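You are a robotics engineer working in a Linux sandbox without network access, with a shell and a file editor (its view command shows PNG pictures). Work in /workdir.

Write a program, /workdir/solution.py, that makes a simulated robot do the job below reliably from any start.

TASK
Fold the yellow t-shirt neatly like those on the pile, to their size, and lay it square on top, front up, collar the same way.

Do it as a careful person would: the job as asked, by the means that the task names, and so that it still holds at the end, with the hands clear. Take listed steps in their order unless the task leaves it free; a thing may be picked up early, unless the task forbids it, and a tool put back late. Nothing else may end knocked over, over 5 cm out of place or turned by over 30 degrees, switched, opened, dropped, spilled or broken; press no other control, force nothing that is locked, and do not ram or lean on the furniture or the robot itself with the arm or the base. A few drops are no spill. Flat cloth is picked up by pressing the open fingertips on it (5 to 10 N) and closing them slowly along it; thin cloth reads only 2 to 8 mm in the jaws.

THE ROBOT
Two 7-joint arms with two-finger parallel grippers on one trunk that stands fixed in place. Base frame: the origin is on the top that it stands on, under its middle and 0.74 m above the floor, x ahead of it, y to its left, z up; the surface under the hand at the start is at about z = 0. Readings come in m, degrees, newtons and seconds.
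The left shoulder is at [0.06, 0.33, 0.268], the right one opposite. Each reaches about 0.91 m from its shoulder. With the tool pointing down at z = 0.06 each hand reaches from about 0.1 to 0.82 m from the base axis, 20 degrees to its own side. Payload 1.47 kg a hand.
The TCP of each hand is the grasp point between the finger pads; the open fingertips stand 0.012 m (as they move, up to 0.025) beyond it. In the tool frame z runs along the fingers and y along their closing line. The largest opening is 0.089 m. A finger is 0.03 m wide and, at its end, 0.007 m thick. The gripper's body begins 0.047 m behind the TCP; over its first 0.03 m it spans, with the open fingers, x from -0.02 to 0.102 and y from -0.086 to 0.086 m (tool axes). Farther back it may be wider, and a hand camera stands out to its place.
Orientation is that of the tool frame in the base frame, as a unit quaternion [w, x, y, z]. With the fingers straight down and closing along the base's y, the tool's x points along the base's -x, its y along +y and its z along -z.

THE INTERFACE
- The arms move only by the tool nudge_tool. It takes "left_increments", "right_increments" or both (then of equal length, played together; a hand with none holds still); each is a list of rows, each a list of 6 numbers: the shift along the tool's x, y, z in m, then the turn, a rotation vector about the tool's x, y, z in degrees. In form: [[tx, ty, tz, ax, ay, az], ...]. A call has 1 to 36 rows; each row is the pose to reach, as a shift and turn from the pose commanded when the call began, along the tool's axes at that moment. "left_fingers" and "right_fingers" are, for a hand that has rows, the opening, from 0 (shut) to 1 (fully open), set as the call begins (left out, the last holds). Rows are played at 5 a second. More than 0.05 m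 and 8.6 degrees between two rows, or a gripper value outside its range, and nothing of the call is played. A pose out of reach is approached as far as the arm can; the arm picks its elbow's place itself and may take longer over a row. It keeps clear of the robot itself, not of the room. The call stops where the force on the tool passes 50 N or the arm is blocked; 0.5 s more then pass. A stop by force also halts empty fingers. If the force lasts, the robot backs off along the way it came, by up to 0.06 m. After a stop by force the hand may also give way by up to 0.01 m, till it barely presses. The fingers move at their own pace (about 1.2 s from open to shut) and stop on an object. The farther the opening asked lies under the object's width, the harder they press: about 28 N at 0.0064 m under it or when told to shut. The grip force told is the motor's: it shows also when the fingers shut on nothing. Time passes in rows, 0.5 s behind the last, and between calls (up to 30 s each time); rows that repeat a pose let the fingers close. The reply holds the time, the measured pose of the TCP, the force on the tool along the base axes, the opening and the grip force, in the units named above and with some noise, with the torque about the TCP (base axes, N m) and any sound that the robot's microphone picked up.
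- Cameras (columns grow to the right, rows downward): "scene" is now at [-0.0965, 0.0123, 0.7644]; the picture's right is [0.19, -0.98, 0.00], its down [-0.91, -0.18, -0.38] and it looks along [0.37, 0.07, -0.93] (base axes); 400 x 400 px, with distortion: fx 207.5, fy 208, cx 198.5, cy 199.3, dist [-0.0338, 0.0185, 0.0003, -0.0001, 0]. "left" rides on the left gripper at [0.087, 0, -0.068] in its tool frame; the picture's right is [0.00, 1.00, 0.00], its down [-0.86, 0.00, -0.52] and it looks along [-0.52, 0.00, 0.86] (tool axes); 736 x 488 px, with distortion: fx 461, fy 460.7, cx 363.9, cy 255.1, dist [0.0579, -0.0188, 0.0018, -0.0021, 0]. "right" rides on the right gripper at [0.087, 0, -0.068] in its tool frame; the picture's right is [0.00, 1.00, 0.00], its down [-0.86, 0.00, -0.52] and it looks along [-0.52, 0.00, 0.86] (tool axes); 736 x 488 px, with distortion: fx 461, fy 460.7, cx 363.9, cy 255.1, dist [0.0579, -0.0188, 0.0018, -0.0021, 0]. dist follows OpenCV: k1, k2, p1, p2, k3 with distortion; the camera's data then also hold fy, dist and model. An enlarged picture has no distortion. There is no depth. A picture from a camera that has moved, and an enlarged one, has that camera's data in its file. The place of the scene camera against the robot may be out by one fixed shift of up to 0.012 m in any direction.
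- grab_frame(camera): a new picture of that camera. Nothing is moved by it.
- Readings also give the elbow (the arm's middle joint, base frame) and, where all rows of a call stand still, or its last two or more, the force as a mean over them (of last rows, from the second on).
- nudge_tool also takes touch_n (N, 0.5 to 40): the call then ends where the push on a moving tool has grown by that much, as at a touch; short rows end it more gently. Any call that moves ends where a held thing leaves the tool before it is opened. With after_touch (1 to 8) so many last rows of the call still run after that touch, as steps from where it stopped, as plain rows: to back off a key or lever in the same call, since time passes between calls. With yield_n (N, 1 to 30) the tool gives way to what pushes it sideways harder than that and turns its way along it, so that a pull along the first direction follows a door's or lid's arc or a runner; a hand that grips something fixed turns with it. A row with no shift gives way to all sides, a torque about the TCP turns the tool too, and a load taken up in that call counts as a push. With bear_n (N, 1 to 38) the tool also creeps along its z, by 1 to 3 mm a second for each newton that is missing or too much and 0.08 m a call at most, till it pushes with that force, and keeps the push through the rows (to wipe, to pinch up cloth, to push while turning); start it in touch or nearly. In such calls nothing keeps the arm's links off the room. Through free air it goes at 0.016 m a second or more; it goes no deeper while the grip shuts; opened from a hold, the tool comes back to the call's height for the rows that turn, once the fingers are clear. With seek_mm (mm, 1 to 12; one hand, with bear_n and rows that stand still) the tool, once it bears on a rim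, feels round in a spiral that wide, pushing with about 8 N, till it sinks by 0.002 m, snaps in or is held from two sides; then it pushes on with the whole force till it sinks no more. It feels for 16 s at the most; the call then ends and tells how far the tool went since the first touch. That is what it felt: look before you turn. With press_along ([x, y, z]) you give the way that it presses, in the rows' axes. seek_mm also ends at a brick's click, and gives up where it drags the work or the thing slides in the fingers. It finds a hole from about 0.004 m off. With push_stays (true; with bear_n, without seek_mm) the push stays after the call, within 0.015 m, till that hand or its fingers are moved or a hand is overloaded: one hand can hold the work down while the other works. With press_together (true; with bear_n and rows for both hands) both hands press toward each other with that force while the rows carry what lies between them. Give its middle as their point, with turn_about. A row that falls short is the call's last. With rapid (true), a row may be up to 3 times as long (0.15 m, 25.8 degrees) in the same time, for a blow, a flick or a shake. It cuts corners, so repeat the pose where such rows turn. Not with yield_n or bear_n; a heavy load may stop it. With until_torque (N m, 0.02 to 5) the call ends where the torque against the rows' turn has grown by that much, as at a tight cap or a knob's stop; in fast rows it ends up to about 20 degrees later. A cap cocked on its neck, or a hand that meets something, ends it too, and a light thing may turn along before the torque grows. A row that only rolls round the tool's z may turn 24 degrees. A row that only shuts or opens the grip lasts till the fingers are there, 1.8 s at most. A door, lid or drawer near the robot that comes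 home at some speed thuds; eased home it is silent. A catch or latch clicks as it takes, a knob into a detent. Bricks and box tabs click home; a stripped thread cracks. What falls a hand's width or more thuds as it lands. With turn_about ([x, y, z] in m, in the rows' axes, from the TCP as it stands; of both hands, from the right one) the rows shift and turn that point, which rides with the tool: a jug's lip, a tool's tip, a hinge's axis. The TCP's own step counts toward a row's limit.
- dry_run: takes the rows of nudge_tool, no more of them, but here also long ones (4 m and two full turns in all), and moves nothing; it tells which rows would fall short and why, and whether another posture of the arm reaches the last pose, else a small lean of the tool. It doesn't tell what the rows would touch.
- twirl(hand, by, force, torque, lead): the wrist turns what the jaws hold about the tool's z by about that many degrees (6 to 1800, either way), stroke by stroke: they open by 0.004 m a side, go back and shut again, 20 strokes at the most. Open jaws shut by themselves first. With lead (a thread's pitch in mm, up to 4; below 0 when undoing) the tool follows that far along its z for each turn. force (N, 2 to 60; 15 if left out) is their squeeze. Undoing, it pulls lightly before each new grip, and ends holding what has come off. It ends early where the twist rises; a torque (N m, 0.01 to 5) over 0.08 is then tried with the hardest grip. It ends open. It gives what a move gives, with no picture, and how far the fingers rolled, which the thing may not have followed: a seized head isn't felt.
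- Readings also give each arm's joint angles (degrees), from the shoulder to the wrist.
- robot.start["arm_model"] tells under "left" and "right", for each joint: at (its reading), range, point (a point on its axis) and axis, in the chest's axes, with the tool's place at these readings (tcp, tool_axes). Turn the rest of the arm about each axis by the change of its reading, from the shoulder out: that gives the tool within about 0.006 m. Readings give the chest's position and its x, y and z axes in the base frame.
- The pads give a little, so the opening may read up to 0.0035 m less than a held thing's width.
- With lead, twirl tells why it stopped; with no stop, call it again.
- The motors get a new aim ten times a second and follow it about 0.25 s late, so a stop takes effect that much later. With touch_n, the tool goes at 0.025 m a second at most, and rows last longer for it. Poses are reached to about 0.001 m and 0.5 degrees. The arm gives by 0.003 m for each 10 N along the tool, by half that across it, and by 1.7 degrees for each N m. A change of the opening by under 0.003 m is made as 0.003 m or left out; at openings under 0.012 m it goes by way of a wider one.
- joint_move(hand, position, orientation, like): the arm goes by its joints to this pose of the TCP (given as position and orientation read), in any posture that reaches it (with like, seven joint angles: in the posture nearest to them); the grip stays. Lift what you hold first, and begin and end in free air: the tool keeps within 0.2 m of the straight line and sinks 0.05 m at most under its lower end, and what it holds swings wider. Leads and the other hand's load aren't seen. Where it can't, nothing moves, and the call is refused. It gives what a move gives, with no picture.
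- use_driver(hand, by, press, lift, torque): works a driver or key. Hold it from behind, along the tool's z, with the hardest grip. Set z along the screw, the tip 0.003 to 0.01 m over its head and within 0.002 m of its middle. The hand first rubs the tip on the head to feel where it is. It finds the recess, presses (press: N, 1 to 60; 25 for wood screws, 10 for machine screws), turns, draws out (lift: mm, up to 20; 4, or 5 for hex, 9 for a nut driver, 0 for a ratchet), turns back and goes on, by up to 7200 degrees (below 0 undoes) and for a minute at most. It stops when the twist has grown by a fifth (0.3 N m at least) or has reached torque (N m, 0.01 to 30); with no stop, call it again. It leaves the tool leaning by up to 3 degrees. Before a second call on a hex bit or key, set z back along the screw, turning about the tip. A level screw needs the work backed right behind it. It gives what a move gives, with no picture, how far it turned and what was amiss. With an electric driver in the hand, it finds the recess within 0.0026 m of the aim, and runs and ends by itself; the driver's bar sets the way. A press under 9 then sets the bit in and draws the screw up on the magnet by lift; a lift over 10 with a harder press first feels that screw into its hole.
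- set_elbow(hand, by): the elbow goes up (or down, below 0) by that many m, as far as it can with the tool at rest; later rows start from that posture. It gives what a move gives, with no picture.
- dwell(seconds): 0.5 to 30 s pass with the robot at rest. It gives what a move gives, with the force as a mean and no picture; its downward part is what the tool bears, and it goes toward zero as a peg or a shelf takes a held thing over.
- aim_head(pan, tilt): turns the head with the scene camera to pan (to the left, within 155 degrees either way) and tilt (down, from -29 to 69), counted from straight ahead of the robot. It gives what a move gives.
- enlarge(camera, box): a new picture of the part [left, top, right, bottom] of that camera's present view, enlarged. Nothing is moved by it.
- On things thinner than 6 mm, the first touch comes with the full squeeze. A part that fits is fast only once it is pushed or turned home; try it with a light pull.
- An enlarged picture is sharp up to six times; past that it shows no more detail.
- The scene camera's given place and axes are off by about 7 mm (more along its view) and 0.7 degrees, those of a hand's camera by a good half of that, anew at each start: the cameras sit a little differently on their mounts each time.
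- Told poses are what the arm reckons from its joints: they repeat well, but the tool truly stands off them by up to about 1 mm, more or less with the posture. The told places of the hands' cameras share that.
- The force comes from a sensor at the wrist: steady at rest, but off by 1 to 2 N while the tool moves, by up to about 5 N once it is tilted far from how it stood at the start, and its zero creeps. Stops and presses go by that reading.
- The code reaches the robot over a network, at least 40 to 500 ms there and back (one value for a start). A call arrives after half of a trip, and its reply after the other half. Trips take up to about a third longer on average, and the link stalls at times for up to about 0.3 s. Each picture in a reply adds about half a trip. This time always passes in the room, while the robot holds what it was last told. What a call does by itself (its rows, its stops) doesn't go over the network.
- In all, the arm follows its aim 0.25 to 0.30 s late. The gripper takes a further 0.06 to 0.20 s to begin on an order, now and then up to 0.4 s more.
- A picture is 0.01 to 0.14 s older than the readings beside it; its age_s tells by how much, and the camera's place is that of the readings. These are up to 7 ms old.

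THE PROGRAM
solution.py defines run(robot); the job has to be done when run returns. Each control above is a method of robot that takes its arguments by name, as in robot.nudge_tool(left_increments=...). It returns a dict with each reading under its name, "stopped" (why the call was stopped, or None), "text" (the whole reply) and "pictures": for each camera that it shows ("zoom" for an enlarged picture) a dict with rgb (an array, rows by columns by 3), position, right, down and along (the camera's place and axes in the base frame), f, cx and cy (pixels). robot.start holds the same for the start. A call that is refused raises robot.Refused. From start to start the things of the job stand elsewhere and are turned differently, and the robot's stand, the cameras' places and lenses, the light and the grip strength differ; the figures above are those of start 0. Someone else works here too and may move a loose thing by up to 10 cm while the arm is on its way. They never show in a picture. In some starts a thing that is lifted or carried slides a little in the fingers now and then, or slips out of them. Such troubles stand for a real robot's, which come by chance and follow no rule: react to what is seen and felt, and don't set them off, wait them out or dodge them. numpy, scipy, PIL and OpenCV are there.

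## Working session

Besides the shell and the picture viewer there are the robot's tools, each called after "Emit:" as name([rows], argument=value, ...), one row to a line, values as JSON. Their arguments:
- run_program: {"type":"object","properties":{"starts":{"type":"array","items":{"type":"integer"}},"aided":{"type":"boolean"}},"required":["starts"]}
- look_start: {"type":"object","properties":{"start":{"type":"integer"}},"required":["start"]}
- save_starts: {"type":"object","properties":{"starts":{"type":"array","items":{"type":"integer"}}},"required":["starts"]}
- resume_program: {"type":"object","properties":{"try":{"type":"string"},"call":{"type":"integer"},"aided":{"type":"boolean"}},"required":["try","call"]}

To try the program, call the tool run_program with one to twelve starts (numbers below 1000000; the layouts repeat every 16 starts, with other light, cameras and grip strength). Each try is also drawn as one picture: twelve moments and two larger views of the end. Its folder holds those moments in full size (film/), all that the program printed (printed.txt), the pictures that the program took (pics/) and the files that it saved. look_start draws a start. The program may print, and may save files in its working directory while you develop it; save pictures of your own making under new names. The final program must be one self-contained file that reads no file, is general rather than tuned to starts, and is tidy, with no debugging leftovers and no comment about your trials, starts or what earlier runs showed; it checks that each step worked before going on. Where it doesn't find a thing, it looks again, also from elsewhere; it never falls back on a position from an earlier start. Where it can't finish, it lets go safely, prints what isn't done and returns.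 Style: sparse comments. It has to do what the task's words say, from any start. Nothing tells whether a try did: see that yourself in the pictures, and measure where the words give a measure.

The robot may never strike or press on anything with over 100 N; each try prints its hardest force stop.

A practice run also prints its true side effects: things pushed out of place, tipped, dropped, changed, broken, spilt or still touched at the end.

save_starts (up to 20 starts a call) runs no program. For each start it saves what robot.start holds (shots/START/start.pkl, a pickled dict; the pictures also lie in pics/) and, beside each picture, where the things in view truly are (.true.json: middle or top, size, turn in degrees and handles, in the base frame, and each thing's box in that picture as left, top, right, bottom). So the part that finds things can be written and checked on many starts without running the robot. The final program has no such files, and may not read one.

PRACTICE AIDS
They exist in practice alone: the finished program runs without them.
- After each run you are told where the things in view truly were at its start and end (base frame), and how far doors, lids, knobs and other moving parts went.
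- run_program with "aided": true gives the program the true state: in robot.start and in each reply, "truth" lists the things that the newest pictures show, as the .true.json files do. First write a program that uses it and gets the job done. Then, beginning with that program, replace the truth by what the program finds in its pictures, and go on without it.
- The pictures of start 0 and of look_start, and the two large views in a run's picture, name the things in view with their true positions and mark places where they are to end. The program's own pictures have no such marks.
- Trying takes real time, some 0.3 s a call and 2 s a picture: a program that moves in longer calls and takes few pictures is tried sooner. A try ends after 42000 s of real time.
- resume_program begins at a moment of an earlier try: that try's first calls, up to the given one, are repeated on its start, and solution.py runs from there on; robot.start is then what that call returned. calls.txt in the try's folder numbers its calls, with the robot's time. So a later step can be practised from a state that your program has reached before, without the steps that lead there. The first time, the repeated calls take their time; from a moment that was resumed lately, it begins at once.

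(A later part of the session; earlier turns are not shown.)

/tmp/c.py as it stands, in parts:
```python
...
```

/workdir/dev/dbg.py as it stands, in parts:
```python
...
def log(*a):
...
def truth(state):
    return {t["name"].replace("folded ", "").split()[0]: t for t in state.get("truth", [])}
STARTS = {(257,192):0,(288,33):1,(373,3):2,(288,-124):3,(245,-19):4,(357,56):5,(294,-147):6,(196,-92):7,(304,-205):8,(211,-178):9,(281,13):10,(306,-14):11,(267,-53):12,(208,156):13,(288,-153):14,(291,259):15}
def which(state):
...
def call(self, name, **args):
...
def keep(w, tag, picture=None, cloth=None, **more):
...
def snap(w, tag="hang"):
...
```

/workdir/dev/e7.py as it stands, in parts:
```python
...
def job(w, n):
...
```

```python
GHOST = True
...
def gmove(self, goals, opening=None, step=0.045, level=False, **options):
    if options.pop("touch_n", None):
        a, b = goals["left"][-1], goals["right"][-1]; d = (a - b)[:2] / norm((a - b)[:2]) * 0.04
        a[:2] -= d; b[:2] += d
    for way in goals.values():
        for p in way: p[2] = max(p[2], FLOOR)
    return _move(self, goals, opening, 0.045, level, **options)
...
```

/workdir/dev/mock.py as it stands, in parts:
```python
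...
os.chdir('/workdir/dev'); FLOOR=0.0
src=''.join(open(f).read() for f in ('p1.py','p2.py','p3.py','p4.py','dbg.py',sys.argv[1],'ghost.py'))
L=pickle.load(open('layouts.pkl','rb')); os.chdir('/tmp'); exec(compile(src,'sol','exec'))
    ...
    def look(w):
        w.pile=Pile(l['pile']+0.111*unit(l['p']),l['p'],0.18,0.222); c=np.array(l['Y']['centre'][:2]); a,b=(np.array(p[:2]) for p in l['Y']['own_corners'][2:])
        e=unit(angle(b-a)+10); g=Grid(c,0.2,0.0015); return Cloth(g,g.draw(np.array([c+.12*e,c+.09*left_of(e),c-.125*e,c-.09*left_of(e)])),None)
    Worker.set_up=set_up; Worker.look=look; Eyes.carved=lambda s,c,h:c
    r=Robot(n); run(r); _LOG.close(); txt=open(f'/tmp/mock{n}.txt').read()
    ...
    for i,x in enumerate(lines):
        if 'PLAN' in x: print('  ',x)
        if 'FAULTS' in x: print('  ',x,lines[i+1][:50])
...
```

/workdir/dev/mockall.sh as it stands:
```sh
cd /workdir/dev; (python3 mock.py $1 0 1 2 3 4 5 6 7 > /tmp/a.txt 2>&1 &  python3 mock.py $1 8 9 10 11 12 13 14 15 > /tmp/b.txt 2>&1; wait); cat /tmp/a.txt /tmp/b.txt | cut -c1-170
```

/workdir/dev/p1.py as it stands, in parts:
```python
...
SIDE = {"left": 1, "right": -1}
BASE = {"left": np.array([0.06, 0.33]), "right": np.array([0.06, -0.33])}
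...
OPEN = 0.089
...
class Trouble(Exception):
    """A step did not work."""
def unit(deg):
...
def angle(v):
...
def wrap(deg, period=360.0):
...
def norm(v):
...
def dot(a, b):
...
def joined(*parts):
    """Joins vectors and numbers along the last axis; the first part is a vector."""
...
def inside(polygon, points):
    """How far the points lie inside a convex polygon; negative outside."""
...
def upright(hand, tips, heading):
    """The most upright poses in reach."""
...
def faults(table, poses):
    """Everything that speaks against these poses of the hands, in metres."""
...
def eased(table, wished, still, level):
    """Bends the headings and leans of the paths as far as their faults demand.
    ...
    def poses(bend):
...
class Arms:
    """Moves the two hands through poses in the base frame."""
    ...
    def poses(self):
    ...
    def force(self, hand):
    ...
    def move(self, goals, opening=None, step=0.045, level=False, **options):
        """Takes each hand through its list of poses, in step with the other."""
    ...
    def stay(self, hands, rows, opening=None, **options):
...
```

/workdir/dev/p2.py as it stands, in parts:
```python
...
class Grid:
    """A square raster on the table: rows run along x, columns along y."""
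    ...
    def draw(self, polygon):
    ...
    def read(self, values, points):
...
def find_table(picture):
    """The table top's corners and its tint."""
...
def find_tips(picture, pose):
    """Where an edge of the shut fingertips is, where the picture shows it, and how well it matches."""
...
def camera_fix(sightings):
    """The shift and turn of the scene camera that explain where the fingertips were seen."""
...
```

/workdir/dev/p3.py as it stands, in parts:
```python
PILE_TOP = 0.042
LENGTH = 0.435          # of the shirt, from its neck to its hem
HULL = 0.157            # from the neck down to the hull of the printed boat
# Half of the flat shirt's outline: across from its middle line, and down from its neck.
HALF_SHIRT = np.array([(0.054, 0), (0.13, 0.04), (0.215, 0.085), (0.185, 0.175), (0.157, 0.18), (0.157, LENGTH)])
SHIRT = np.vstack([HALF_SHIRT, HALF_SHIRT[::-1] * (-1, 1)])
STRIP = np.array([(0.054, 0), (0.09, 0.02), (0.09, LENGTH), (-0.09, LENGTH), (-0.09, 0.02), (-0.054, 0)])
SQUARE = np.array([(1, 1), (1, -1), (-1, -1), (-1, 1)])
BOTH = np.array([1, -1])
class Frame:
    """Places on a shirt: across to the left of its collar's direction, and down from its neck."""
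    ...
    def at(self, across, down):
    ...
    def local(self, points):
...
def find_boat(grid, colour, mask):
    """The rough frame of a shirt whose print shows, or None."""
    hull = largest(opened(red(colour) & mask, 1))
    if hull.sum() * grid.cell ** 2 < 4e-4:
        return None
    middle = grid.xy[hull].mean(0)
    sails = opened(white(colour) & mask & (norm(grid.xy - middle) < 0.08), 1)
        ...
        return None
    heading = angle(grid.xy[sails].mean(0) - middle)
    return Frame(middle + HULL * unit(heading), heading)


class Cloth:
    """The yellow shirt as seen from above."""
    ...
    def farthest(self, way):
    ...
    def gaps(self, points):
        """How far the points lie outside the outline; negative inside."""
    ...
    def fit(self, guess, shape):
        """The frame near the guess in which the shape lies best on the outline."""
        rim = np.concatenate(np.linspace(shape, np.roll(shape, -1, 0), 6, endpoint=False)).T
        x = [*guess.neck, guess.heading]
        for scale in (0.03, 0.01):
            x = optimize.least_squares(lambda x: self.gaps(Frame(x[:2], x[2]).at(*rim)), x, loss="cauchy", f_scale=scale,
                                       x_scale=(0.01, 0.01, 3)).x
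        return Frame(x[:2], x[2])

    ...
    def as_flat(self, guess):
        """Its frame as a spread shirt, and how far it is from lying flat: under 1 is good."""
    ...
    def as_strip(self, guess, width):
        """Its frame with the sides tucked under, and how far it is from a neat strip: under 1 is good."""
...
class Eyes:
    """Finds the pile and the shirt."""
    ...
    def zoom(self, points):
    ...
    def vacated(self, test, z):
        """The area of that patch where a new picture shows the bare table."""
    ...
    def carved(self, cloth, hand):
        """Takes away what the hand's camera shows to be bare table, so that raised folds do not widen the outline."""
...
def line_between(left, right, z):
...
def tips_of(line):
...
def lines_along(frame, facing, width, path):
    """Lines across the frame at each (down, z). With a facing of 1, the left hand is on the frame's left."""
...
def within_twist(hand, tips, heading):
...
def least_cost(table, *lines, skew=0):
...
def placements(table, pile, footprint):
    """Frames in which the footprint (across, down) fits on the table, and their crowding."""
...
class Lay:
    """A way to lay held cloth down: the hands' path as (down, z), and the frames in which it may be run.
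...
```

```bash
cd /workdir/dev; python3 - <<'E'
s=open('p3.py').read()
s=s.replace("HULL = 0.157 ","HULL = 0.162 ")
s=s.replace("    heading = angle(grid.xy[sails].mean(0) - middle)\n","    heading = angle(grid.xy[sails].mean(0) - middle) + SAIL_SLANT\n")
s=s.replace("# Half of the flat","SAIL_SLANT = 10.0       # the larger sail stands to one side of the mast\n# Half of the flat")
s=s.replace('''        x = [*guess.neck, guess.heading]
        for scale in (0.03, 0.01):
            x = optimize.least_squares(lambda x: self.gaps(Frame(x[:2], x[2]).at(*rim)), x, loss="cauchy", f_scale=scale,
                                       x_scale=(0.01, 0.01, 3)).x
''','''        fits = [optimize.least_squares(lambda x: self.gaps(Frame(x[:2], x[2]).at(*rim)),
                                       [*(guess.at(0, HULL) + HULL * unit(heading)), heading],
                                       loss="soft_l1", f_scale=0.005, x_scale=(0.01, 0.01, 3))
                for heading in guess.heading + np.array([0, -12, 12])]
        x = min(fits, key=lambda fit: fit.cost).x
''')
open('p3.py','w').write(s)
E
python3 /tmp/c.py | sort -k2,2 -s | cut -c1-150
cat > p4.py <<'E'


class Worker:
    """What the hands do with cloth, whatever the step."""

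    def __init__(self, robot):
        table, wood = find_table(robot.start["pictures"]["scene"])
        self.arms = Arms(robot, table)
        self.eyes = Eyes(self.arms, wood)
        self.held = {}
        self.refuge = None

    @property
    def table(self):
        return self.arms.table

    def go(self, goals, **options):
        self.check_arrival(goals, self.arms.move(goals, **options))

    def check_arrival(self, goals, stopped):
        miss = max(norm(self.arms.pose(hand)[:3] - way[-1][:3]) for hand, way in goals.items())
        if miss > 0.02:
            raise Trouble(f"a hand fell short by {miss:.2f} m: {stopped}")

    def travel(self, poses):
        """Moves the empty hands one after the other, first the one that has room."""
        def blocked(hand):
            return faults(self.table, {**self.arms.poses(), hand: poses[hand]})[-1]

        for hand in sorted(poses, key=blocked):
            if norm((self.arms.pose(hand) - poses[hand]) * (1, 1, 1, 1e-3, 1e-3, 1e-3)) > 0.005:
                self.check_arrival({hand: [poses[hand]]}, self.arms.travel(hand, poses[hand]))

    def park(self, opening=None):
        """Takes the hands up and out of the camera's way."""
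        lifted, parked = {}, {}
        for hand, pose in self.arms.poses().items():
            ways = -SIDE[hand] * np.arange(0, 60, 5)
            spots = BASE[hand] + 0.34 * unit(ways)
            best = np.argmax(np.minimum(inside(self.table, spots), 0.15))
            pose[2] = max(pose[2], 0.15)
            lifted[hand] = [pose]
            parked[hand] = joined(spots[best], 0.33, np.clip(pose[3], ways[best] - 90, ways[best] + 90), 0, 0)
        self.arms.move(lifted, opening=opening)
        self.travel(parked)

    def set_up(self):
        """Finds the table, and the scene camera's true place from where it sees the fingertips."""
        self.arms.call("aim_head", pan=0, tilt=60)
        self.park(opening=0)
        self.eyes.look()
        eye, middle, sightings = self.eyes.scene["position"][:2], self.table.mean(0), []
        for x, y in ((0.46, 0.28), (0.24, 0.13), (0.42, 0.12)):
            goals = {}
            for hand in HANDS:
                spots = np.linspace((x, SIDE[hand] * y), middle, 20)
                spot = spots[np.argmax(np.minimum(inside(self.table, spots), 0.16))]
                goals[hand] = [joined(spot, 0.14, angle(spot - eye), *(-25 * unit(angle(spot - eye))))]
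            self.arms.move(goals)
            for pose in self.arms.poses().values():
                picture = self.eyes.zoom(pose[None, :3])
                *points, match = find_tips(picture, pose)
                if match > 0.85:
                    sightings.append((picture, *points))
            if len(sightings) >= 4:
                break
        self.eyes.fix = camera_fix(sightings)
        self.park(opening=OPEN)
        self.eyes.look()
        self.arms.table, self.eyes.wood = find_table(self.eyes.scene)

    def look_behind(self, cloth):
        """Looks back at the cloth from its far side with a hand's camera."""
        way = angle(cloth.centre - self.eyes.scene["position"][:2])
        views = [(hand, upright(hand, joined(cloth.centre + 0.12 * unit(way + turn), 0.27), way + turn), turn)
                 for hand in HANDS for turn in (0, -30, 30)]
        hand, pose, _ = min(views, key=lambda v: faults(self.table, {v[0]: v[1]}).sum() + 1e-4 * abs(v[2])
                            + 1e-3 * norm(v[1][4:]) + 0.01 * norm(v[1][:2] - BASE[v[0]]))
        self.travel({hand: pose})
        return self.eyes.carved(cloth, hand)

    def check_unmoved(self, test, z):
        if self.eyes.vacated(test, z) > 0.002:
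            raise Trouble(f"the {test.__name__} shirt has moved")

    def press_and_shut(self, hands, force):
        for _ in range(4):
            self.arms.stay(hands, 4, bear_n=force)
            if min(self.arms.force(hand)[2] for hand in hands) > 0.6 * force:
                break
        for _ in range(3):
            self.arms.stay(hands, 1, 0, bear_n=force)
            if max(map(self.arms.width, hands)) < 0.01:
                break

    def pinch(self, plan, z, opening, least, force=6, bends=(0, 0), retry=(0, 0)):
        """Presses the open fingertips on the cloth and shuts them, again where they hold less than the least."""
        arms = self.arms
        ways = {hand: joined(tips[:2], z + np.linspace(0.11, 0, 4), plan.offsets[hand] + plan.line[3] + bend, 0, 0)
                for (hand, tips), bend in zip(tips_of(plan.line).items(), bends)}
        ways = eased(self.table, ways, {}, True)
        low = {hand: way[-1] for hand, way in ways.items()}
        self.travel({hand: way[0] for hand, way in ways.items()})
        self.go({hand: [low[hand]] for hand in HANDS}, opening=opening, level=True, step=0.02)
        self.check_unmoved(yellow, 0.006)
        self.press_and_shut(HANDS, force)
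        thin = [hand for hand in HANDS if arms.width(hand) < least]
        if thin:
            arms.stay(thin, 1, opening + 0.005, bear_n=2)
            arms.move({hand: [low[hand] + (0, 0, 0.01, 0, 0, 0), low[hand] + (*retry, 0, 0, 0, 0)] for hand in thin}, step=0.02)
            self.press_and_shut(thin, force + 2)
        self.held = {hand: pose[3] - self.line()[3] for hand, pose in arms.poses().items()}
        self.refuge = self.line()
        self.check_hold()

    def line(self):
        left, right = self.arms.poses().values()
        return line_between(left[:2], right[:2], (left[2] + right[2]) / 2)

    def check_hold(self):
        if any(self.arms.width(hand) < 0.001 for hand in self.held):
            raise Trouble("the cloth is not in the fingers")

    def through(self, lines, leans=None):
        """The hands' goals for taking the held cloth through the lines. The hands turn with them."""
        leans = np.zeros((len(lines), 2)) if leans is None else leans
        keys = np.vstack([joined(self.line(), 0, 0), np.hstack([lines, leans])])
        keys = np.concatenate([np.linspace(a, b, 2 + int(abs(b[3] - a[3]) / 6.4))[1:] for a, b in zip(keys, keys[1:])])
        return {hand: list(joined(tips, within_twist(hand, tips, self.held[hand] + keys[:, 3]), *keys[:, 5:].T))
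                for hand, tips in tips_of(keys[:, :5]).items()}

    def carry(self, lines, leans=None, step=0.035):
        self.go(self.through(lines, leans), step=step)
        self.check_hold()

    def lift(self, toward, high, line):
        """Peels the held cloth off the table toward a point, and takes it over the line at that height."""
        now = self.line()
        self.carry([joined((now[:2] + toward) / 2, high / 2, *now[3:]), joined(toward, high, *now[3:]),
                    joined(line[:2], high, *line[3:])])

    def tauten(self, force, most, step):
        """Draws the hands apart till the cloth pulls with that force. Returns their distance."""
        apart = most / 2 * unit(self.line()[3] + 90)
        self.arms.move({hand: [pose + (*(SIDE[hand] * apart), 0, 0, 0, 0)] for hand, pose in self.arms.poses().items()},
                       step=step, touch_n=force)
        self.check_hold()
        return self.line()[4]

    def let_go(self, away=(0, 0, 0), opening=0.05):
        self.held = {}
        self.arms.stay(HANDS, 1, opening)
        if np.any(away):
            self.arms.move({hand: [pose + (*away, 0, 0, 0)] for hand, pose in self.arms.poses().items()}, step=0.012)
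        self.park()

    def put_down(self):
        """After a trouble, lowers what is held where it came from, and takes the hands clear."""
        if self.held and self.line()[2] > 0.08:
            now = self.line()
            self.arms.move(self.through([joined(self.refuge[:2], z, self.refuge[3], now[4]) for z in (now[2], 0.06)]))
        self.let_go()
E
cat > p5.py <<'E'


HALF = 0.088            # of the folded width
FOLD = 0.226            # from the neck down to the cross fold
HANG = 0.395            # of the shirt below the hands, held by its hem or shoulders
TUCK_BITE, STACK_BITE = 0.04, 0.06      # the jaws' opening before they pinch
PANEL = 2 * HALF - TUCK_BITE / 2 + 0.02
TUCK_PULL, HEM_PULL = 4, 2
PACKET_TOP = 0.07

# The hands' paths as they lay the cloth: how far they have still to go, and their height.
CUFFS_PATH = [(0.27, 0.285), (0.13, 0.215), (0.02, 0.13), (0, 0.02)]
FLAT_PATH = [(HANG + 0.05, HANG + 0.015), (HANG - 0.02, HANG - 0.03), (0.04, 0.035), (0, 0.018)]
TUCK_PATH = [(PANEL - 0.15, PANEL + 0.16), (PANEL - 0.058, PANEL + 0.065), (PANEL + 0.03, PANEL - 0.005),
             (PANEL - 0.03, PANEL - 0.025), (0.04, 0.04), (0, 0.014)]
DROP = FOLD - STACK_BITE / 2
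STACK_PATH = [(DROP + 0.01, PILE_TOP + DROP + 0.01), (DROP - 0.04, PILE_TOP + DROP - 0.025),
              (0.03, PILE_TOP + 0.038), (0, PILE_TOP + 0.018)]


class Job(Worker):
    """The steps of the job. Each returns the frame in which it has left the shirt."""

    pile = None

    def stack_lay(self):
        return Lay(self.table, STACK_PATH, 0.14, Frame([self.pile.at(0, DROP + 0.005)], [self.pile.heading + 180]), np.zeros(1))

    def tuck_lays(self):
        """The lays for a shirt held along its left and along its right side."""
        room = placements(self.table, self.pile, np.array([(0.225, -0.025), (0.225, 0.21), (-0.225, 0.21), (-0.225, -0.025)]))
        stack = self.stack_lay()

        def stacking(frames, side):
            ends = frames.at(0, 0), frames.at(0, stack.width)
            return np.min([least_cost(self.table, line_between(*ends[::order], 0),
                                      *lines_along(stack.frames, -order * side, stack.width, STACK_PATH[::3]))
                           for order in BOTH], 0)

        return {side: Lay(self.table, TUCK_PATH, 0.37, *room, lambda frames, side=side: stacking(frames, side)) for side in BOTH}

    def spread(self, cloth):
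        """Lifts a heap by its two farthest ends, which are the sleeves as a rule, and draws it out."""
        cloth = self.look_behind(cloth)
        ends = cloth.ends()
        inward = np.array([cloth.inward(end) for end in ends])

        def hem_pinch(frames):
            corners = frames.at(0.125, 0.19), frames.at(-0.125, 0.19)
            return np.min([least_cost(self.table, line_between(*corners[::order], 0), skew=90) for order in BOTH], 0)

        room = placements(self.table, self.pile, np.array([(0.21, -0.03), (0.15, 0.26), (-0.15, 0.26), (-0.21, -0.03)]))
        plan = Lay(self.table, CUFFS_PATH, 0.41, *room, hem_pinch).plan(ends + 0.015 * inward, self.pile.up)
        bends = [np.clip(wrap(angle(inward[np.argmin(norm(ends - tips[:2]))]) - plan.line[3] - 90, 180), -25, 25)
                 for tips in tips_of(plan.line).values()]
        self.pinch(plan, 0.012, 0.03, 0.0025, bends=bends)
        self.held = plan.offsets
        self.lift(plan.line[:2], 0.35, plan.lines(plan.line[4], CUFFS_PATH)[0])
        width = self.tauten(2.5, 0.52 - plan.line[4], 0.045)
        self.carry(plan.lines(width - 0.01, CUFFS_PATH))
        self.let_go()
        return Frame(plan.frame.at(0, 0.22 - LENGTH), plan.frame.heading)

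    def lay_flat(self, spots, lead, toward, by_hem):
        """Hangs the shirt by its hem or its shoulders and lays it out where its sides can be tucked under."""
        def shirt(frames):
            return Frame(frames.at(0, HANG if by_hem else HANG - LENGTH), frames.heading + 180 * by_hem)

        tucks = [(side, lay.best(facing)) for side, lay in self.tuck_lays().items() for facing in BOTH]

        def tucking(frames):
            costs = []
            for side, tuck in tucks:
                if tuck:
                    edge = Frame(shirt(frames).at(side * HALF, 0.225), shirt(frames).heading + 90 * side)
                    start, first = lines_along(edge, tuck.facing, 0.37, [(0, 0)])[0], tuck.lines(0.37, TUCK_PATH)[0]
                    costs.append(tuck.cost + least_cost(self.table, start, (start + first) / 2, first))
            return np.min(costs, 0)

        footprint = SHIRT + (0, 0.05) * (SHIRT[:, 1:] == LENGTH) + (0, HANG - LENGTH)
        if by_hem:
            footprint = (0, HANG) - SHIRT + (0, 0.045) * (SHIRT[:, 1:] == 0)
        room = placements(self.table, self.pile, footprint)
        plan = Lay(self.table, FLAT_PATH, norm(spots[0] - spots[1]), *room, tucking, skew=90).plan(spots, lead)
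        inward = toward - spots.mean(0)
        self.pinch(plan, 0.012, 0.04, 0.0032, retry=0.008 * inward / norm(inward))
        self.lift(toward, HANG + 0.08, plan.lines(plan.line[4], FLAT_PATH)[0])
        width = self.tauten(HEM_PULL, 0.05, 0.004) - 0.004 if HEM_PULL else plan.line[4]
        self.carry(plan.lines(width, FLAT_PATH), step=0.025)
        self.let_go()
        return shirt(plan.frame)

    def by_hem(self, cloth, frame):
        corners = np.array([cloth.farthest(0.7 * side * frame.across - frame.up) for side in BOTH])
        hem = Frame(corners.mean(0), angle(corners[0] - corners[1]) - 90)
        spots = cloth.edge(hem.at(BOTH * (norm(corners[0] - corners[1]) / 2 - 0.032), -0.08), -hem.up, 0.028)
        return self.lay_flat(spots, -hem.up, hem.at(0, -0.15), True)

    def by_shoulders(self, cloth, frame, turn_over=False):
        spots = cloth.edge(frame.at(0.1 * BOTH, 0.15), frame.up, 0.022)
        return self.lay_flat(spots, -frame.up if turn_over else frame.up, frame.at(0, 0.17), False)

    def tuck(self, cloth, frame):
        """Hangs the shirt along one side fold, and lays it down in an S so that both sides end underneath."""
        choices = []
        for side, lay in self.tuck_lays().items():
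            spots = np.array([cloth.edge(frame.at(side * HALF, 0.2), way * frame.up, 0.026) for way in BOTH])
            try:
                choices.append((lay.plan(spots, side * frame.across), side, frame.local(spots.mean(0))[1]))
            except Trouble:
                continue
        if not choices:
            raise Trouble("the hands cannot tuck the sides under from there")
        plan, side, middle = min(choices, key=lambda choice: choice[0].cost)
        self.pinch(plan, 0.012, TUCK_BITE, 0.0032)
        self.lift(plan.line[:2] - 0.15 * side * frame.across, PANEL + 0.21, plan.lines(plan.line[4], TUCK_PATH)[0])
        width = self.tauten(TUCK_PULL, 0.04, 0.003)
        self.carry(plan.lines(width, TUCK_PATH), np.outer([0, 0, 0, 0, 20, 30], -plan.frame.up), step=0.02)
        self.let_go(away=(*(0.04 * plan.frame.up), 0.006), opening=0.025)
        return Frame(plan.frame.at(-side * middle, HALF - TUCK_BITE / 2), plan.frame.heading - 90 * side)

    def stack(self, cloth, frame):
        """Lifts the strip at its middle, so that it folds in half, and lays it on the pile."""
        rims = np.array([cloth.edge(frame.at(0, FOLD), side * frame.across) for side in BOTH])
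        inset = min(0.022, (norm(rims[0] - rims[1]) - 0.13) / 2)
        plan = self.stack_lay().plan(rims - np.outer(BOTH, inset * frame.across), -frame.up)
        self.pinch(plan, 0.016, STACK_BITE, 0.006, force=8)
        lines = plan.lines(self.line()[4] + 0.002, STACK_PATH)
        self.lift(plan.line[:2], PILE_TOP + 0.26, lines[0])
        self.arms.stay(HANDS, 3)
        self.check_unmoved(blue, PILE_TOP - 0.006)
        self.carry(lines, np.outer([0, 0, 20, 25], -plan.frame.up), step=0.02)
        self.let_go(away=(*(0.045 * plan.frame.up), 0.008), opening=0.032)
        return self.pile

    def look(self):
        """Finds the pile and the shirt, turning the head where they are not in sight."""
        for pan in (25, -25, 0):
            self.eyes.look()
            try:
                self.pile = self.eyes.pile()
                return self.eyes.cloth()
            except Trouble as trouble:
                missing = trouble
                self.arms.call("aim_head", pan=pan, tilt=60)
        raise missing

    def next_step(self, cloth, last, frame):
        """Chooses a step from how the shirt lies and from the last step. Returns it and its arguments."""
        if last == self.spread:
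            return self.by_hem, cloth, frame
        if cloth.boat:
            strip, flaws = cloth.as_strip(cloth.boat, self.pile.width)
            if flaws.max() < 1:
                return self.stack, cloth, strip
        if cloth.boat or frame:
            frame, flaws = cloth.as_flat(cloth.boat or frame)
            if flaws.max() < 1:
                return (self.tuck, cloth, frame) if cloth.boat else (self.by_shoulders, cloth, frame, True)
            if last == self.by_hem:
                return self.by_shoulders, cloth, frame
            if last == self.by_shoulders:
                return self.by_hem, cloth, frame
        return self.spread, cloth
E
cat > e8.py <<'E'


#       hem pull, tuck pull, panel extra, forced shoulders
VAR = {0: (2, 4, .02, 0), 1: (0, 2.5, .02, 0), 3: (2, 6, .02, 1), 6: (0, 4, .026, 0), 7: (2, 2.5, .02, 0), 8: (2, 4, .02, 0),
       9: (0, 6, .02, 0), 10: (2, 4, .026, 0), 11: (0, 4, .02, 0), 12: (2, 2.5, .014, 0), 13: (0, 4, .02, 1), 15: (2, 6, .026, 0)}

def run(robot):
    global HEM_PULL, TUCK_PULL, PANEL, TUCK_PATH
    n = which(robot.start)
    HEM_PULL, TUCK_PULL, extra, forced = VAR.get(n, (2, 4, .02, 0))
    PANEL = 2 * HALF - TUCK_BITE / 2 + extra
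    TUCK_PATH = [(PANEL - 0.15, PANEL + 0.16), (PANEL - 0.058, PANEL + 0.065), (PANEL + 0.03, PANEL - 0.005),
                 (PANEL - 0.03, PANEL - 0.025), (0.04, 0.04), (0, 0.014)]
    w = Job(robot)
    log("layout", n, VAR.get(n))
    try:
        w.set_up()
        last = frame = None
        for k in range(6):
            cloth = see(w, last, frame)
            step, *args = w.next_step(cloth, last, frame)
            if last == w.tuck and cloth.boat: step, args = w.stack, (cloth, cloth.as_strip(cloth.boat, 0.189)[0])
            if forced and step == w.tuck: step, forced = w.by_shoulders, 0
            if k >= 3 and step not in (w.tuck, w.stack): break
            log("STEP", step.__name__)
            last, frame = step, step(*args)
            if last == w.stack: end(w); break
        print("done")
    except Exception as e:
        log(traceback.format_exc()); print("failed", e)
        if not GHOST:
            w.put_down(); w.eyes.look(); keep(w, "failed", w.eyes.scene)
    finally:
        pickle.dump(DATA, open("data.pkl", "wb"))
E
python3 - <<'E'
s=open('dbg.py').read()
s=s.replace("return {t[\"name\"]","return {t[\"name\"]")
s+='''
TAGS = {"spread": "cuffs laid", "by_hem": "hem laid", "by_shoulders": "shoulders laid", "tuck": "strip"}
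def see(w, last, frame):
    name = last and last.__name__
    if GHOST and last:
        g = Grid(frame.at(0, 0.2), 0.4, 0.0015)
        shape = {"spread": np.array([(.21, .19), (.15, .435), (-.15, .435), (-.21, .19)]), "tuck": STRIP}.get(name, SHIRT)
        return Cloth(g, g.draw(frame.at(*shape.T)), frame)
    cloth = w.look()
    keep(w, TAGS.get(name, "start"), w.eyes.last, cloth, pile=(w.pile.neck, w.pile.heading, w.pile.width, w.pile.length), frame=None if frame is None else (frame.neck, frame.heading))
    if cloth.boat and last: log("FLAWS flat", cloth.as_flat(cloth.boat)[1], "strip", cloth.as_strip(cloth.boat, w.pile.width)[1])
    return cloth
def end(w):
    if GHOST: return
    P = w.pile
    w.eyes.look()
    keep(w, "end", w.eyes.zoom(joined(P.at(0, 0.11) + 0.17 * SQUARE, 0.05)), pile=(P.neck, P.heading, P.width, P.length))
_plan = Lay.plan
def plan(self, spots, lead):
    t = time.process_time(); p = _plan(self, spots, lead)
    log("PLAN cost %.3f" % p.cost, p.line, {h: int(o) for h, o in p.offsets.items()}, p.frame.neck, p.frame.heading, p.facing, "crowd %.3f" % self.costs[np.argmin(norm(self.frames.neck - p.frame.neck) + abs(self.frames.heading - p.frame.heading))], "cpu %.1f" % (time.process_time() - t))
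    return p
Lay.plan = plan
def check_unmoved(self, test, z):
    if not GHOST: log("VACATED", test.__name__, "%.4f" % self.eyes.vacated(test, z))
Worker.check_unmoved = check_unmoved
_tauten = Worker.tauten
def tauten(self, force, most, step):
    a = self.line()[4]; f = self.arms.force("right") - self.arms.force("left")
    b = _tauten(self, force, most, step)
    log("TAUT asked %.1f from %.3f to %.3f pull %.1f" % (force, a, b, dot((self.arms.force("right") - self.arms.force("left") - f)[:2], unit(self.line()[3] + 90)) / 2))
    if not GHOST: snap(self, "hang")
    return b
Worker.tauten = tauten
'''
open('dbg.py','w').write(s)
s=open('ghost.py').read()
s=s.replace("d = (a - b)[:2] / norm((a - b)[:2]) * 0.04\n        a[:2] -= d; b[:2] += d","d = (a - b)[:2] / norm((a - b)[:2]) * (0.05 if step > 0.01 else 0.015)\n        a[:2] -= d; b[:2] += d")
open('ghost.py','w').write(s)
s=open('mock.py').read()
s=s.replace("'p4.py','dbg.py'","'p4.py','p5.py','dbg.py'").replace("Worker.look=look","Job.look=look").replace("0.111*unit(l['p']),l['p'],0.18,0.222","0.1145*unit(l['p']),l['p'],0.189,0.229")
s=s.replace("if 'PLAN' in x: print('  ',x)","if 'PLAN' in x or 'STEP' in x: print('  ',x,end='' if 'STEP' in x else '\\n')")
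open('mock.py','w').write(s)
E
nproc; time bash mockall.sh e8.py
```

```text
0 hem l flaws [6.91 0.4  2.8  1.31] boat dh 19 hull [ 21. 162.] neck in plan [-112.   35.] dh -25 [[171, 149, 114], [158, 175, 5]]
1 hem l flaws [0.23 0.12 0.63 0.09] boat dh -3 hull [ -2. 165.] neck in plan [ -2. -10.] dh 1 [[161, 160, 155], [162, 159, 159]]
2 hem l flaws [0.73 0.16 0.1  0.1 ] boat dh 3 hull [  1. 164.] neck in plan [ -7. -14.] dh -1 [[159, 155, 142], [159, 154, 141]]
3 hem l flaws [0.77 0.24 0.1  0.06] boat dh -2 hull [ -2. 162.] neck in plan [ -9. -18.] dh -0 [[158, 153, 140], [158, 154, 141]]
4 hem l flaws [0.36 0.16 0.73 0.26] boat dh -2 hull [ -5. 164.] neck in plan [-12. -14.] dh 0 [[162, 163, 155], [165, 160, 164]]
5 hem l flaws [2.18 0.2  0.57 0.4 ] boat dh 2 hull [ -7. 169.] neck in plan [ -4. -12.] dh 0 [[144, 137, 109], [145, 134, 112]]
6 hem l flaws [5.45 1.08 1.9  1.06] boat dh 8 hull [ 16. 159.] neck in plan [-53.  12.] dh -11 [[166, 156, 146], [157, 163, 37]]
7 hem l flaws [6.77 0.92 1.03 1.52] boat dh -4 hull [-25. 155.] neck in plan [-3. 18.] dh -2 [[144, 141, 126], [148, 143, 8]]
8 hem l flaws [0.45 0.08 0.8  0.42] boat dh 0 hull [  6. 167.] neck in plan [  2. -18.] dh 1 [[164, 160, 167], [158, 162, 158]]
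13 hem l flaws [0.91 0.2  0.33 0.12] boat dh -1 hull [ -2. 161.] neck in plan [ 9. -6.] dh 1 [[157, 154, 137], [158, 153, 137]]
14 hem l flaws [0.73 0.28 0.03 0.33] boat dh -2 hull [  5. 159.] neck in plan [ -3. -12.] dh 2 [[157, 153, 141], [159, 153, 141]]
15 hem l flaws [7.14 1.16 2.87 0.81] boat dh 16 hull [ 12. 152.] neck in plan [-101.   46.] dh -19 [[164, 150, 0], [157, 153, 0]]
0 strip flaws [0.86 0.22 0.27 0.23] boat dh -3 hull [ -5. 145.] neck in plan [-1.  7.] dh 4 [[76, 82, 83, 81, 70], [84, 80, 79, 84, 66]]
1 strip flaws [0.67 0.42 0.38 0.66] boat dh -1 hull [ 14. 168.] neck in plan [-8. -5.] dh -0 [[82, 81, 84, 84, 86], [88, 76, 78, 82, 93]]
2 strip flaws [0.7  0.44 0.61 0.99] boat dh -2 hull [ 21. 169.] neck in plan [-11.  -3.] dh 1 [[79, 81, 83, 84, 83], [85, 80, 77, 81, 91]]
3 strip flaws [0.61 0.24 0.41 0.45] boat dh -2 hull [  9. 173.] neck in plan [ 0. -3.] dh 2 [[75, 84, 88, 86, 79], [89, 82, 80, 83, 89]]
4 strip flaws [0.52 0.55 0.17 0.2 ] boat dh 0 hull [  4. 169.] neck in plan [4. 1.] dh 4 [[71, 86, 87, 88, 84], [88, 83, 82, 84, 98]]
5 strip flaws [0.3  0.38 0.43 0.78] boat dh -6 hull [ 17. 172.] neck in plan [7. 1.] dh 3 [[83, 89, 93, 90, 87], [95, 88, 83, 88, 99]]
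6 strip flaws [0.85 0.33 0.08 0.87] boat dh 2 hull [ 19. 155.] neck in plan [-8.  1.] dh -1 [[78, 78, 79, 80, 88], [76, 75, 81, 85, 79]]
7 strip flaws [1.   0.58 0.17 1.3 ] boat dh 9 hull [-29. 152.] neck in plan [  4. -12.] dh -0 [[84, 75, 73, 76, 87], [71, 76, 79, 81, 77]]
8 strip no boat
13 strip flaws [0.39 0.44 0.07 0.91] boat dh 6 hull [-21. 155.] neck in plan [ -3. -10.] dh -1 [[98, 85, 83, 85, 96], [82, 89, 91, 89, 84]]
14 strip flaws [0.63 0.24 0.38 0.79] boat dh -5 hull [ 17. 168.] neck in plan [-12.  -6.] dh -1 [[83, 83, 85, 84, 84], [89, 80, 83, 81, 88]]
15 strip flaws [0.65 0.44 0.14 1.17] boat dh 3 hull [-26. 158.] neck in plan [ 33. -18.] dh 1 [[89, 84, 74, 79, 94], [80, 83, 87, 85, 80]]
2
done
0 sim 130 cpu 21
   STEP spread   PLAN cost 0.205 [ 0.259  0.19   0.    43.752  0.215] {'left': -90, 'right': -90} [ 0.64 -0.18] 0.0 1.0 crowd 0.003 cpu 1.3
   STEP by_hem   PLAN cost 0.439 [ 0.447 -0.18   0.     0.     0.236] {'left': 0, 'right': 0} [ 0.34 -0.02] -120.0 -1.0 crowd 0.005 cpu 1.5
   STEP tuck   PLAN cost 0.390 [  0.348   0.17    0.    -29.984   0.367] {'left': 90, 'right': 90} [0.36 0.28] 150.0 -1.0 crowd 0.001 cpu 1.6
   PLAN cost 0.387 [  0.501   0.082   0.    -29.984   0.367] {'left': 90, 'right': 90} [0.52 0.2 ] -30.0 1.0 crowd 0.001 cpu 1.6
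   STEP stack   PLAN cost 0.602 [ 0.461  0.235  0.    59.884  0.138] {'left': 90, 'right': -89} [ 0.133 -0.158] 180.0 -1.0 crowd 0.000 cpu 0.0
done
1 sim 125 cpu 30
   STEP spread   PLAN cost 0.023 [ 0.286  0.035  0.    53.829  0.215] {'left': -89, 'right': -90} [ 0.28 -0.24] -160.0 -1.0 crowd 0.000 cpu 1.0
   STEP by_hem   PLAN cost 0.414 [ 0.462 -0.174  0.    19.885  0.236] {'left': 0, 'right': 0} [ 0.48 -0.26] -60.0 1.0 crowd 0.005 cpu 1.1
   STEP tuck   PLAN cost 0.393 [ 0.319 -0.157  0.    30.039  0.368] {'left': -89, 'right': 90} [ 0.32 -0.18] -130.0 -1.0 crowd 0.004 cpu 1.0
   PLAN cost 0.384 [ 0.472 -0.07   0.    30.039  0.368] {'left': -89, 'right': 89} [ 0.44 -0.06] 50.0 1.0 crowd 0.004 cpu 1.0
   STEP stack   PLAN cost 0.402 [  0.395  -0.111   0.    -40.057   0.138] {'left': 90, 'right': -90} [0.37  0.263] 346.0 1.0 crowd 0.000 cpu 0.0
      FAULTS [0.    0.    0.    0.    0.    0.005 0.    0.    0.   ] #47 {} rows=11 t=113.5 real=51 
done
2 sim 127 cpu 15
   STEP spread   PLAN cost 0.020 [ 0.373  0.005  0.    11.327  0.213] {'left': 89, 'right': 89} [ 0.3  -0.28] -180.0 -1.0 crowd 0.000 cpu 0.9
   STEP by_hem   PLAN cost 0.411 [ 0.493 -0.279  0.     0.     0.236] {'left': 0, 'right': 0} [ 0.46 -0.28] -60.0 1.0 crowd 0.007 cpu 1.1
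   STEP tuck   PLAN cost 0.383 [ 0.299 -0.177  0.    30.039  0.368] {'left': -90, 'right': -90} [ 0.32 -0.26] -150.0 -1.0 crowd 0.006 cpu 0.8
   PLAN cost 0.362 [ 0.452 -0.09   0.    30.039  0.368] {'left': -90, 'right': 89} [ 0.42 -0.06] 50.0 1.0 crowd 0.005 cpu 0.8
   STEP stack   PLAN cost 0.375 [  0.375  -0.111   0.    -40.057   0.138] {'left': 90, 'right': -89} [0.385 0.265] 344.0 1.0 crowd 0.000 cpu 0.0
done
3 sim 159 cpu 23
   STEP spread   PLAN cost 0.020 [ 0.287 -0.122  0.    24.253  0.214] {'left': -89, 'right': -89} [ 0.26 -0.32] -170.0 -1.0 crowd 0.000 cpu 0.8
   STEP by_hem   PLAN cost 0.291 [ 0.451 -0.287  0.     9.549  0.236] {'left': 0, 'right': 0} [ 0.44 -0.42] -70.0 1.0 crowd 0.005 cpu 1.2
   STEP by_shoulders   PLAN cost 0.321 [  0.321  -0.091   0.    -69.848   0.2  ] {'left': 0, 'right': 0} [0.24 0.  ] 120.0 -1.0 crowd 0.006 cpu 2.5
   STEP tuck   PLAN cost 0.246 [ 0.257 -0.205  0.    30.039  0.368] {'left': -90, 'right': 90} [ 0.3  -0.14] -120.0 -1.0 crowd 0.005 cpu 0.8
   PLAN cost 0.212 [ 0.409 -0.118  0.    30.039  0.368] {'left': -89, 'right': 90} [ 0.4  -0.02] 60.0 1.0 crowd 0.005 cpu 0.8
   STEP stack   PLAN cost 0.205 [  0.364  -0.078   0.    -30.194   0.138] {'left': 90, 'right': -89} [0.422 0.261] 23.0 1.0 crowd 0.000 cpu 0.0
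done
4 sim 124 cpu 17
   STEP spread   PLAN cost 0.029 [ 0.244 -0.017  0.    42.131  0.214] {'left': -90, 'right': -90} [ 0.26 -0.24] -160.0 -1.0 crowd 0.000 cpu 0.9
   STEP by_hem   PLAN cost 0.344 [ 0.442 -0.174  0.    19.885  0.236] {'left': 0, 'right': 0} [ 0.46 -0.26] -60.0 1.0 crowd 0.005 cpu 1.2
   STEP tuck   PLAN cost 0.319 [ 0.299 -0.157  0.    30.039  0.368] {'left': -89, 'right': 90} [ 0.32 -0.14] -120.0 -1.0 crowd 0.005 cpu 1.0
   PLAN cost 0.305 [ 0.452 -0.07   0.    30.039  0.368] {'left': -89, 'right': 90} [ 0.42 -0.06] 50.0 1.0 crowd 0.004 cpu 1.0
   STEP stack   PLAN cost 0.313 [  0.375  -0.111   0.    -40.057   0.138] {'left': 90, 'right': -90} [0.399 0.317] 3.0 1.0 crowd 0.000 cpu 0.0
done
5 sim 124 cpu 19
   STEP spread   PLAN cost 0.010 [ 0.355  0.058  0.    28.069  0.213] {'left': -89, 'right': -90} [ 0.28 -0.24] -160.0 -1.0 crowd 0.000 cpu 1.2
   STEP by_hem   PLAN cost 0.298 [ 0.462 -0.174  0.    19.885  0.236] {'left': 0, 'right': 0} [ 0.48 -0.24] -60.0 1.0 crowd 0.005 cpu 1.5
   STEP tuck   PLAN cost 0.280 [ 0.319 -0.137  0.    30.039  0.368] {'left': -89, 'right': -90} [ 0.32 -0.18] -130.0 -1.0 crowd 0.003 cpu 1.2
   PLAN cost 0.270 [ 0.472 -0.05   0.    30.039  0.368] {'left': -89, 'right': 89} [ 0.44 -0.06] 50.0 1.0 crowd 0.003 cpu 1.3
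   STEP stack   PLAN cost 0.279 [  0.395  -0.111   0.    -40.057   0.138] {'left': 90, 'right': -90} [0.401 0.407] 29.0 1.0 crowd 0.000 cpu 0.0
done
6 sim 120 cpu 16
   STEP spread   PLAN cost 0.057 [ 0.296 -0.147  0.    85.427  0.214] {'left': -89, 'right': -89} [0.54 0.02] 30.0 1.0 crowd 0.004 cpu 1.4
   STEP by_hem   PLAN cost 0.136 [ 0.373 -0.076  0.    30.029  0.236] {'left': 0, 'right': 0} [0.32 0.14] 130.0 -1.0 crowd 0.006 cpu 1.1
   STEP tuck   PLAN cost 0.118 [ 0.496  0.067  0.    40.05   0.368] {'left': -89, 'right': -89} [0.46 0.04] 60.0 1.0 crowd 0.000 cpu 0.9
   PLAN cost 0.120 [ 0.361 -0.046  0.    40.05   0.368] {'left': -89, 'right': -89} [ 0.38 -0.12] -120.0 -1.0 crowd 0.000 cpu 0.9
   STEP stack   PLAN cost 0.146 [  0.427  -0.02    0.    -29.905   0.139] {'left': 90, 'right': -90} [ 0.338 -0.434] 211.0 -1.0 crowd 0.000 cpu 0.0
done
7 sim 123 cpu 11
   STEP spread   PLAN cost 0.039 [ 0.198 -0.092  0.    69.957  0.214] {'left': -90, 'right': -90} [0.54 0.08] 50.0 1.0 crowd 0.004 cpu 0.8
   STEP by_hem   PLAN cost 0.465 [ 0.416 -0.068  0.    50.048  0.237] {'left': 0, 'right': 0} [0.26 0.2 ] 130.0 -1.0 crowd 0.039 cpu 1.0
   STEP tuck   PLAN cost 0.366 [ 0.436  0.127  0.    40.05   0.368] {'left': -89, 'right': 90} [0.58 0.02] 50.0 1.0 crowd 0.000 cpu 0.6
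   PLAN cost 0.425 [ 0.301  0.014  0.    40.05   0.368] {'left': -90, 'right': -89} [ 0.46 -0.12] -130.0 -1.0 crowd 0.000 cpu 0.6
   STEP stack   PLAN cost 0.541 [  0.538  -0.033   0.    -39.838   0.138] {'left': -90, 'right': -90} [ 0.338 -0.404] 243.0 -1.0 crowd 0.000 cpu 0.0
done
8 sim 124 cpu 18
   STEP spread   PLAN cost 0.014 [ 0.303 -0.203  0.    25.786  0.214] {'left': -89, 'right': -89} [ 0.3  -0.28] -170.0 -1.0 crowd 0.000 cpu 1.1
   STEP by_hem   PLAN cost 0.235 [ 0.491 -0.247  0.     9.549  0.236] {'left': 0, 'right': 0} [ 0.46 -0.42] -60.0 1.0 crowd 0.015 cpu 1.2
   STEP tuck   PLAN cost 0.195 [ 0.299 -0.317  0.    30.039  0.368] {'left': -89, 'right': -90} [ 0.36 -0.32] -160.0 -1.0 crowd 0.004 cpu 1.1
   PLAN cost 0.134 [ 0.452 -0.23   0.    30.039  0.368] {'left': -89, 'right': 90} [ 0.5  -0.24] 30.0 1.0 crowd 0.005 cpu 1.2
   STEP stack   PLAN cost 0.146 [  0.44   -0.273   0.    -60.094   0.139] {'left': 89, 'right': -90} [0.408 0.074] 328.0 1.0 crowd 0.000 cpu 0.0
done
9 sim 130 cpu 15
   STEP spread   PLAN cost 0.103 [ 0.209 -0.176  0.    36.809  0.215] {'left': -90, 'right': -90} [ 0.26 -0.36] -180.0 -1.0 crowd 0.000 cpu 0.7
   STEP by_hem   PLAN cost 0.447 [ 0.453 -0.36   0.     0.     0.236] {'left': 0, 'right': 0} [ 0.42 -0.46] -80.0 1.0 crowd 0.005 cpu 1.1
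      FAULTS [0.027 0.    0.    0.    0.    0.    0.    0.    0.   ] #28 {} rows=6 t=63.4 real=28 
      FAULTS [0.017 0.    0.    0.    0.    0.    0.    0.    0.   ] #29 {} rows=3 t=64.7 real=28 
   STEP tuck   PLAN cost 0.330 [ 0.304 -0.309  0.    10.171  0.368] {'left': -89, 'right': -90} [ 0.34 -0.38] -170.0 -1.0 crowd 0.007 cpu 0.6
   PLAN cost 0.304 [ 0.477 -0.278  0.    10.171  0.368] {'left': -90, 'right': -90} [ 0.46 -0.28] 20.0 1.0 crowd 0.002 cpu 0.6
   STEP stack   PLAN cost 0.355 [  0.396  -0.301   0.    -69.939   0.139] {'left': 90, 'right': -90} [0.318 0.111] 348.0 1.0 crowd 0.000 cpu 0.0
done
10 sim 130 cpu 26
   STEP spread   PLAN cost 0.044 [ 0.28   0.015  0.    31.94   0.213] {'left': -89, 'right': -90} [ 0.24 -0.3 ] -170.0 -1.0 crowd 0.000 cpu 0.6
   STEP by_hem   PLAN cost 0.486 [ 0.431 -0.267  0.     9.549  0.236] {'left': 0, 'right': 0} [ 0.42 -0.42] -80.0 1.0 crowd 0.024 cpu 1.2
   STEP tuck   PLAN cost 0.379 [ 0.304 -0.269  0.    10.171  0.368] {'left': -89, 'right': 89} [ 0.32 -0.38] -170.0 -1.0 crowd 0.005 cpu 0.6
   PLAN cost 0.346 [ 0.477 -0.238  0.    10.171  0.368] {'left': -89, 'right': 90} [ 0.38 -0.08] 50.0 1.0 crowd 0.005 cpu 0.6
   STEP stack   PLAN cost 0.354 [  0.335  -0.131   0.    -40.057   0.138] {'left': 90, 'right': -90} [0.375 0.295] 19.0 1.0 crowd 0.000 cpu 0.0
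      FAULTS [0.    0.009 0.    0.    0.    0.    0.    0.    0.   ] #50 {} rows=9 t=117.6 real=59 
done
11 sim 130 cpu 13
   STEP spread   PLAN cost 0.029 [ 0.305 -0.011  0.    19.773  0.212] {'left': 90, 'right': 90} [ 0.26 -0.36] -180.0 -1.0 crowd 0.000 cpu 0.7
   STEP by_hem   PLAN cost 0.505 [ 0.453 -0.36   0.     0.     0.236] {'left': 0, 'right': 0} [ 0.42 -0.42] -80.0 1.0 crowd 0.024 cpu 1.2
   STEP tuck   PLAN cost 0.394 [ 0.304 -0.269  0.    10.171  0.368] {'left': -89, 'right': 89} [ 0.34 -0.08] -90.0 -1.0 crowd 0.004 cpu 0.8
   PLAN cost 0.360 [ 0.477 -0.238  0.    10.171  0.368] {'left': -89, 'right': 90} [ 0.36 -0.04] 60.0 1.0 crowd 0.005 cpu 0.7
   STEP stack   PLAN cost 0.374 [  0.324  -0.098   0.    -30.194   0.138] {'left': 89, 'right': -89} [0.387 0.329] 2.0 1.0 crowd 0.000 cpu 0.0
done
12 sim 140 cpu 12
      FAULTS [0.    0.    0.    0.    0.    0.    0.041 0.    0.   ] #1 {} rows=3 t=1.3 real=72 
   STEP spread   PLAN cost 0.086 [ 0.266 -0.051  0.    36.301  0.216] {'left': -89, 'right': -90} [ 0.22 -0.3 ] -170.0 -1.0 crowd 0.004 cpu 0.4
      FAULTS [0.    0.    0.    0.    0.    0.    0.    0.006 0.   ] #10 {} rows=5 t=26.8 real=74 
      FAULTS [0.    0.    0.    0.    0.    0.    0.    0.006 0.   ] #11 {} rows=25 t=32.5 real=74 
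   STEP by_hem   PLAN cost 0.782 [ 0.411 -0.267  0.     9.549  0.236] {'left': 0, 'right': 0} [ 0.36 -0.48] -80.0 1.0 crowd 0.029 cpu 1.3
      FAULTS [0.018 0.    0.    0.    0.002 0.    0.    0.    0.   ] #29 {} rows=8 t=66.9 real=80 
      FAULTS [0.007 0.    0.    0.    0.    0.    0.    0.    0.   ] #30 {} rows=3 t=68.2 real=80 
   STEP tuck   PLAN cost 0.527 [ 0.244 -0.329  0.    10.171  0.368] {'left': -89, 'right': 89} [ 0.3  -0.38] -180.0 -1.0 crowd 0.006 cpu 0.5
   PLAN cost 0.471 [ 0.417 -0.298  0.    10.171  0.368] {'left': -89, 'right': 90} [ 0.46 -0.4 ] 0.0 1.0 crowd 0.006 cpu 0.5
   STEP stack   PLAN cost 0.491 [  0.393  -0.399   0.    -90.023   0.138] {'left': 89, 'right': -89} [0.367 0.28 ] 2.0 1.0 crowd 0.000 cpu 0.0
      FAULTS [0.    0.011 0.    0.    0.    0.    0.    0.    0.   ] #55 {} rows=21 t=131.9 real=85 
done
13 sim 158 cpu 36
   STEP spread   PLAN cost 0.293 [ 0.21   0.154  0.    48.734  0.216] {'left': -90, 'right': -90} [ 0.68 -0.16] 0.0 1.0 crowd 0.015 cpu 1.4
   STEP by_hem   PLAN cost 0.308 [ 0.487 -0.16   0.     0.     0.236] {'left': 0, 'right': 0} [0.32 0.02] -110.0 -1.0 crowd 0.006 cpu 1.6
      FAULTS [0.    0.    0.    0.    0.009 0.    0.    0.    0.   ] #20 {} rows=10 t=56.4 real=100 
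      FAULTS [0.    0.    0.    0.    0.008 0.    0.    0.    0.   ] #21 {} rows=24 t=61.9 real=101 
   STEP by_shoulders   PLAN cost 0.317 [ 0.44   0.349  0.    69.872  0.2  ] {'left': -180, 'right': 0} [0.48 0.4 ] 70.0 1.0 crowd 0.006 cpu 3.0
   STEP tuck   PLAN cost 0.233 [  0.334   0.255   0.    -20.128   0.368] {'left': 90, 'right': 90} [0.38 0.28] 150.0 -1.0 crowd 0.001 cpu 1.7
   PLAN cost 0.232 [  0.499   0.195   0.    -20.128   0.366] {'left': 89, 'right': 89} [0.52 0.2 ] -30.0 1.0 crowd 0.001 cpu 1.7
   STEP stack   PLAN cost 0.378 [ 0.462  0.236  0.    59.884  0.138] {'left': 90, 'right': -90} [ 0.174 -0.158] 180.0 -1.0 crowd 0.000 cpu 0.0
done
14 sim 125 cpu 15
   STEP spread   PLAN cost 0.011 [ 0.287 -0.151  0.    32.799  0.216] {'left': -89, 'right': -89} [ 0.3  -0.32] -180.0 -1.0 crowd 0.000 cpu 0.7
   STEP by_hem   PLAN cost 0.246 [ 0.493 -0.32   0.     0.     0.236] {'left': 0, 'right': 0} [ 0.46 -0.46] -70.0 1.0 crowd 0.005 cpu 1.1
      FAULTS [0.032 0.    0.    0.    0.    0.    0.    0.    0.   ] #26 {} rows=8 t=61.8 real=131 
      FAULTS [0.021 0.    0.    0.    0.    0.    0.    0.    0.   ] #27 {} rows=3 t=63.1 real=131 
   STEP tuck   PLAN cost 0.166 [ 0.32  -0.332  0.    19.865  0.369] {'left': -90, 'right': -90} [ 0.34 -0.32] -160.0 -1.0 crowd 0.004 cpu 0.8
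   PLAN cost 0.138 [ 0.485 -0.271  0.    19.865  0.368] {'left': -89, 'right': 89} [ 0.48 -0.22] 30.0 1.0 crowd 0.004 cpu 0.8
   STEP stack   PLAN cost 0.166 [  0.42   -0.253   0.    -60.094   0.139] {'left': 89, 'right': -90} [0.353 0.113] 23.0 1.0 crowd 0.000 cpu 0.0
done
15 sim 130 cpu 21
   STEP spread   PLAN cost 0.149 [ 0.292  0.257  0.    30.812  0.214] {'left': 90, 'right': 90} [0.6  0.24] -20.0 1.0 crowd 0.003 cpu 1.4
   STEP by_hem   PLAN cost 0.253 [  0.418   0.306   0.    -20.397   0.236] {'left': 0, 'right': 0} [0.38 0.1 ] -120.0 -1.0 crowd 0.013 cpu 1.5
      FAULTS [0.    0.    0.    0.    0.111 0.    0.    0.    0.   ] #17 {} rows=36 t=52.7 real=150 
      FAULTS [0.    0.    0.    0.    0.106 0.    0.    0.    0.   ] #19 {} rows=1 t=54.9 real=151 
      FAULTS [0.   0.   0.   0.   0.13 0.   0.   0.   0.  ] #20 {} rows=36 t=62.8 real=151 
   STEP tuck   PLAN cost 0.117 [  0.388   0.29    0.    -29.984   0.367] {'left': 90, 'right': 90} [0.38 0.32] 150.0 -1.0 crowd 0.006 cpu 1.5
   PLAN cost 0.116 [  0.541   0.202   0.    -29.984   0.367] {'left': 90, 'right': 90} [0.54 0.24] -30.0 1.0 crowd 0.005 cpu 1.6
   STEP stack   PLAN cost 0.145 [ 0.481  0.275  0.    59.884  0.138] {'left': 89, 'right': -90} [ 0.181 -0.072] 196.0 -1.0 crowd 0.000 cpu 0.0
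real	2m36.690s
user	4m48.294s
sys	0m15.357s
```

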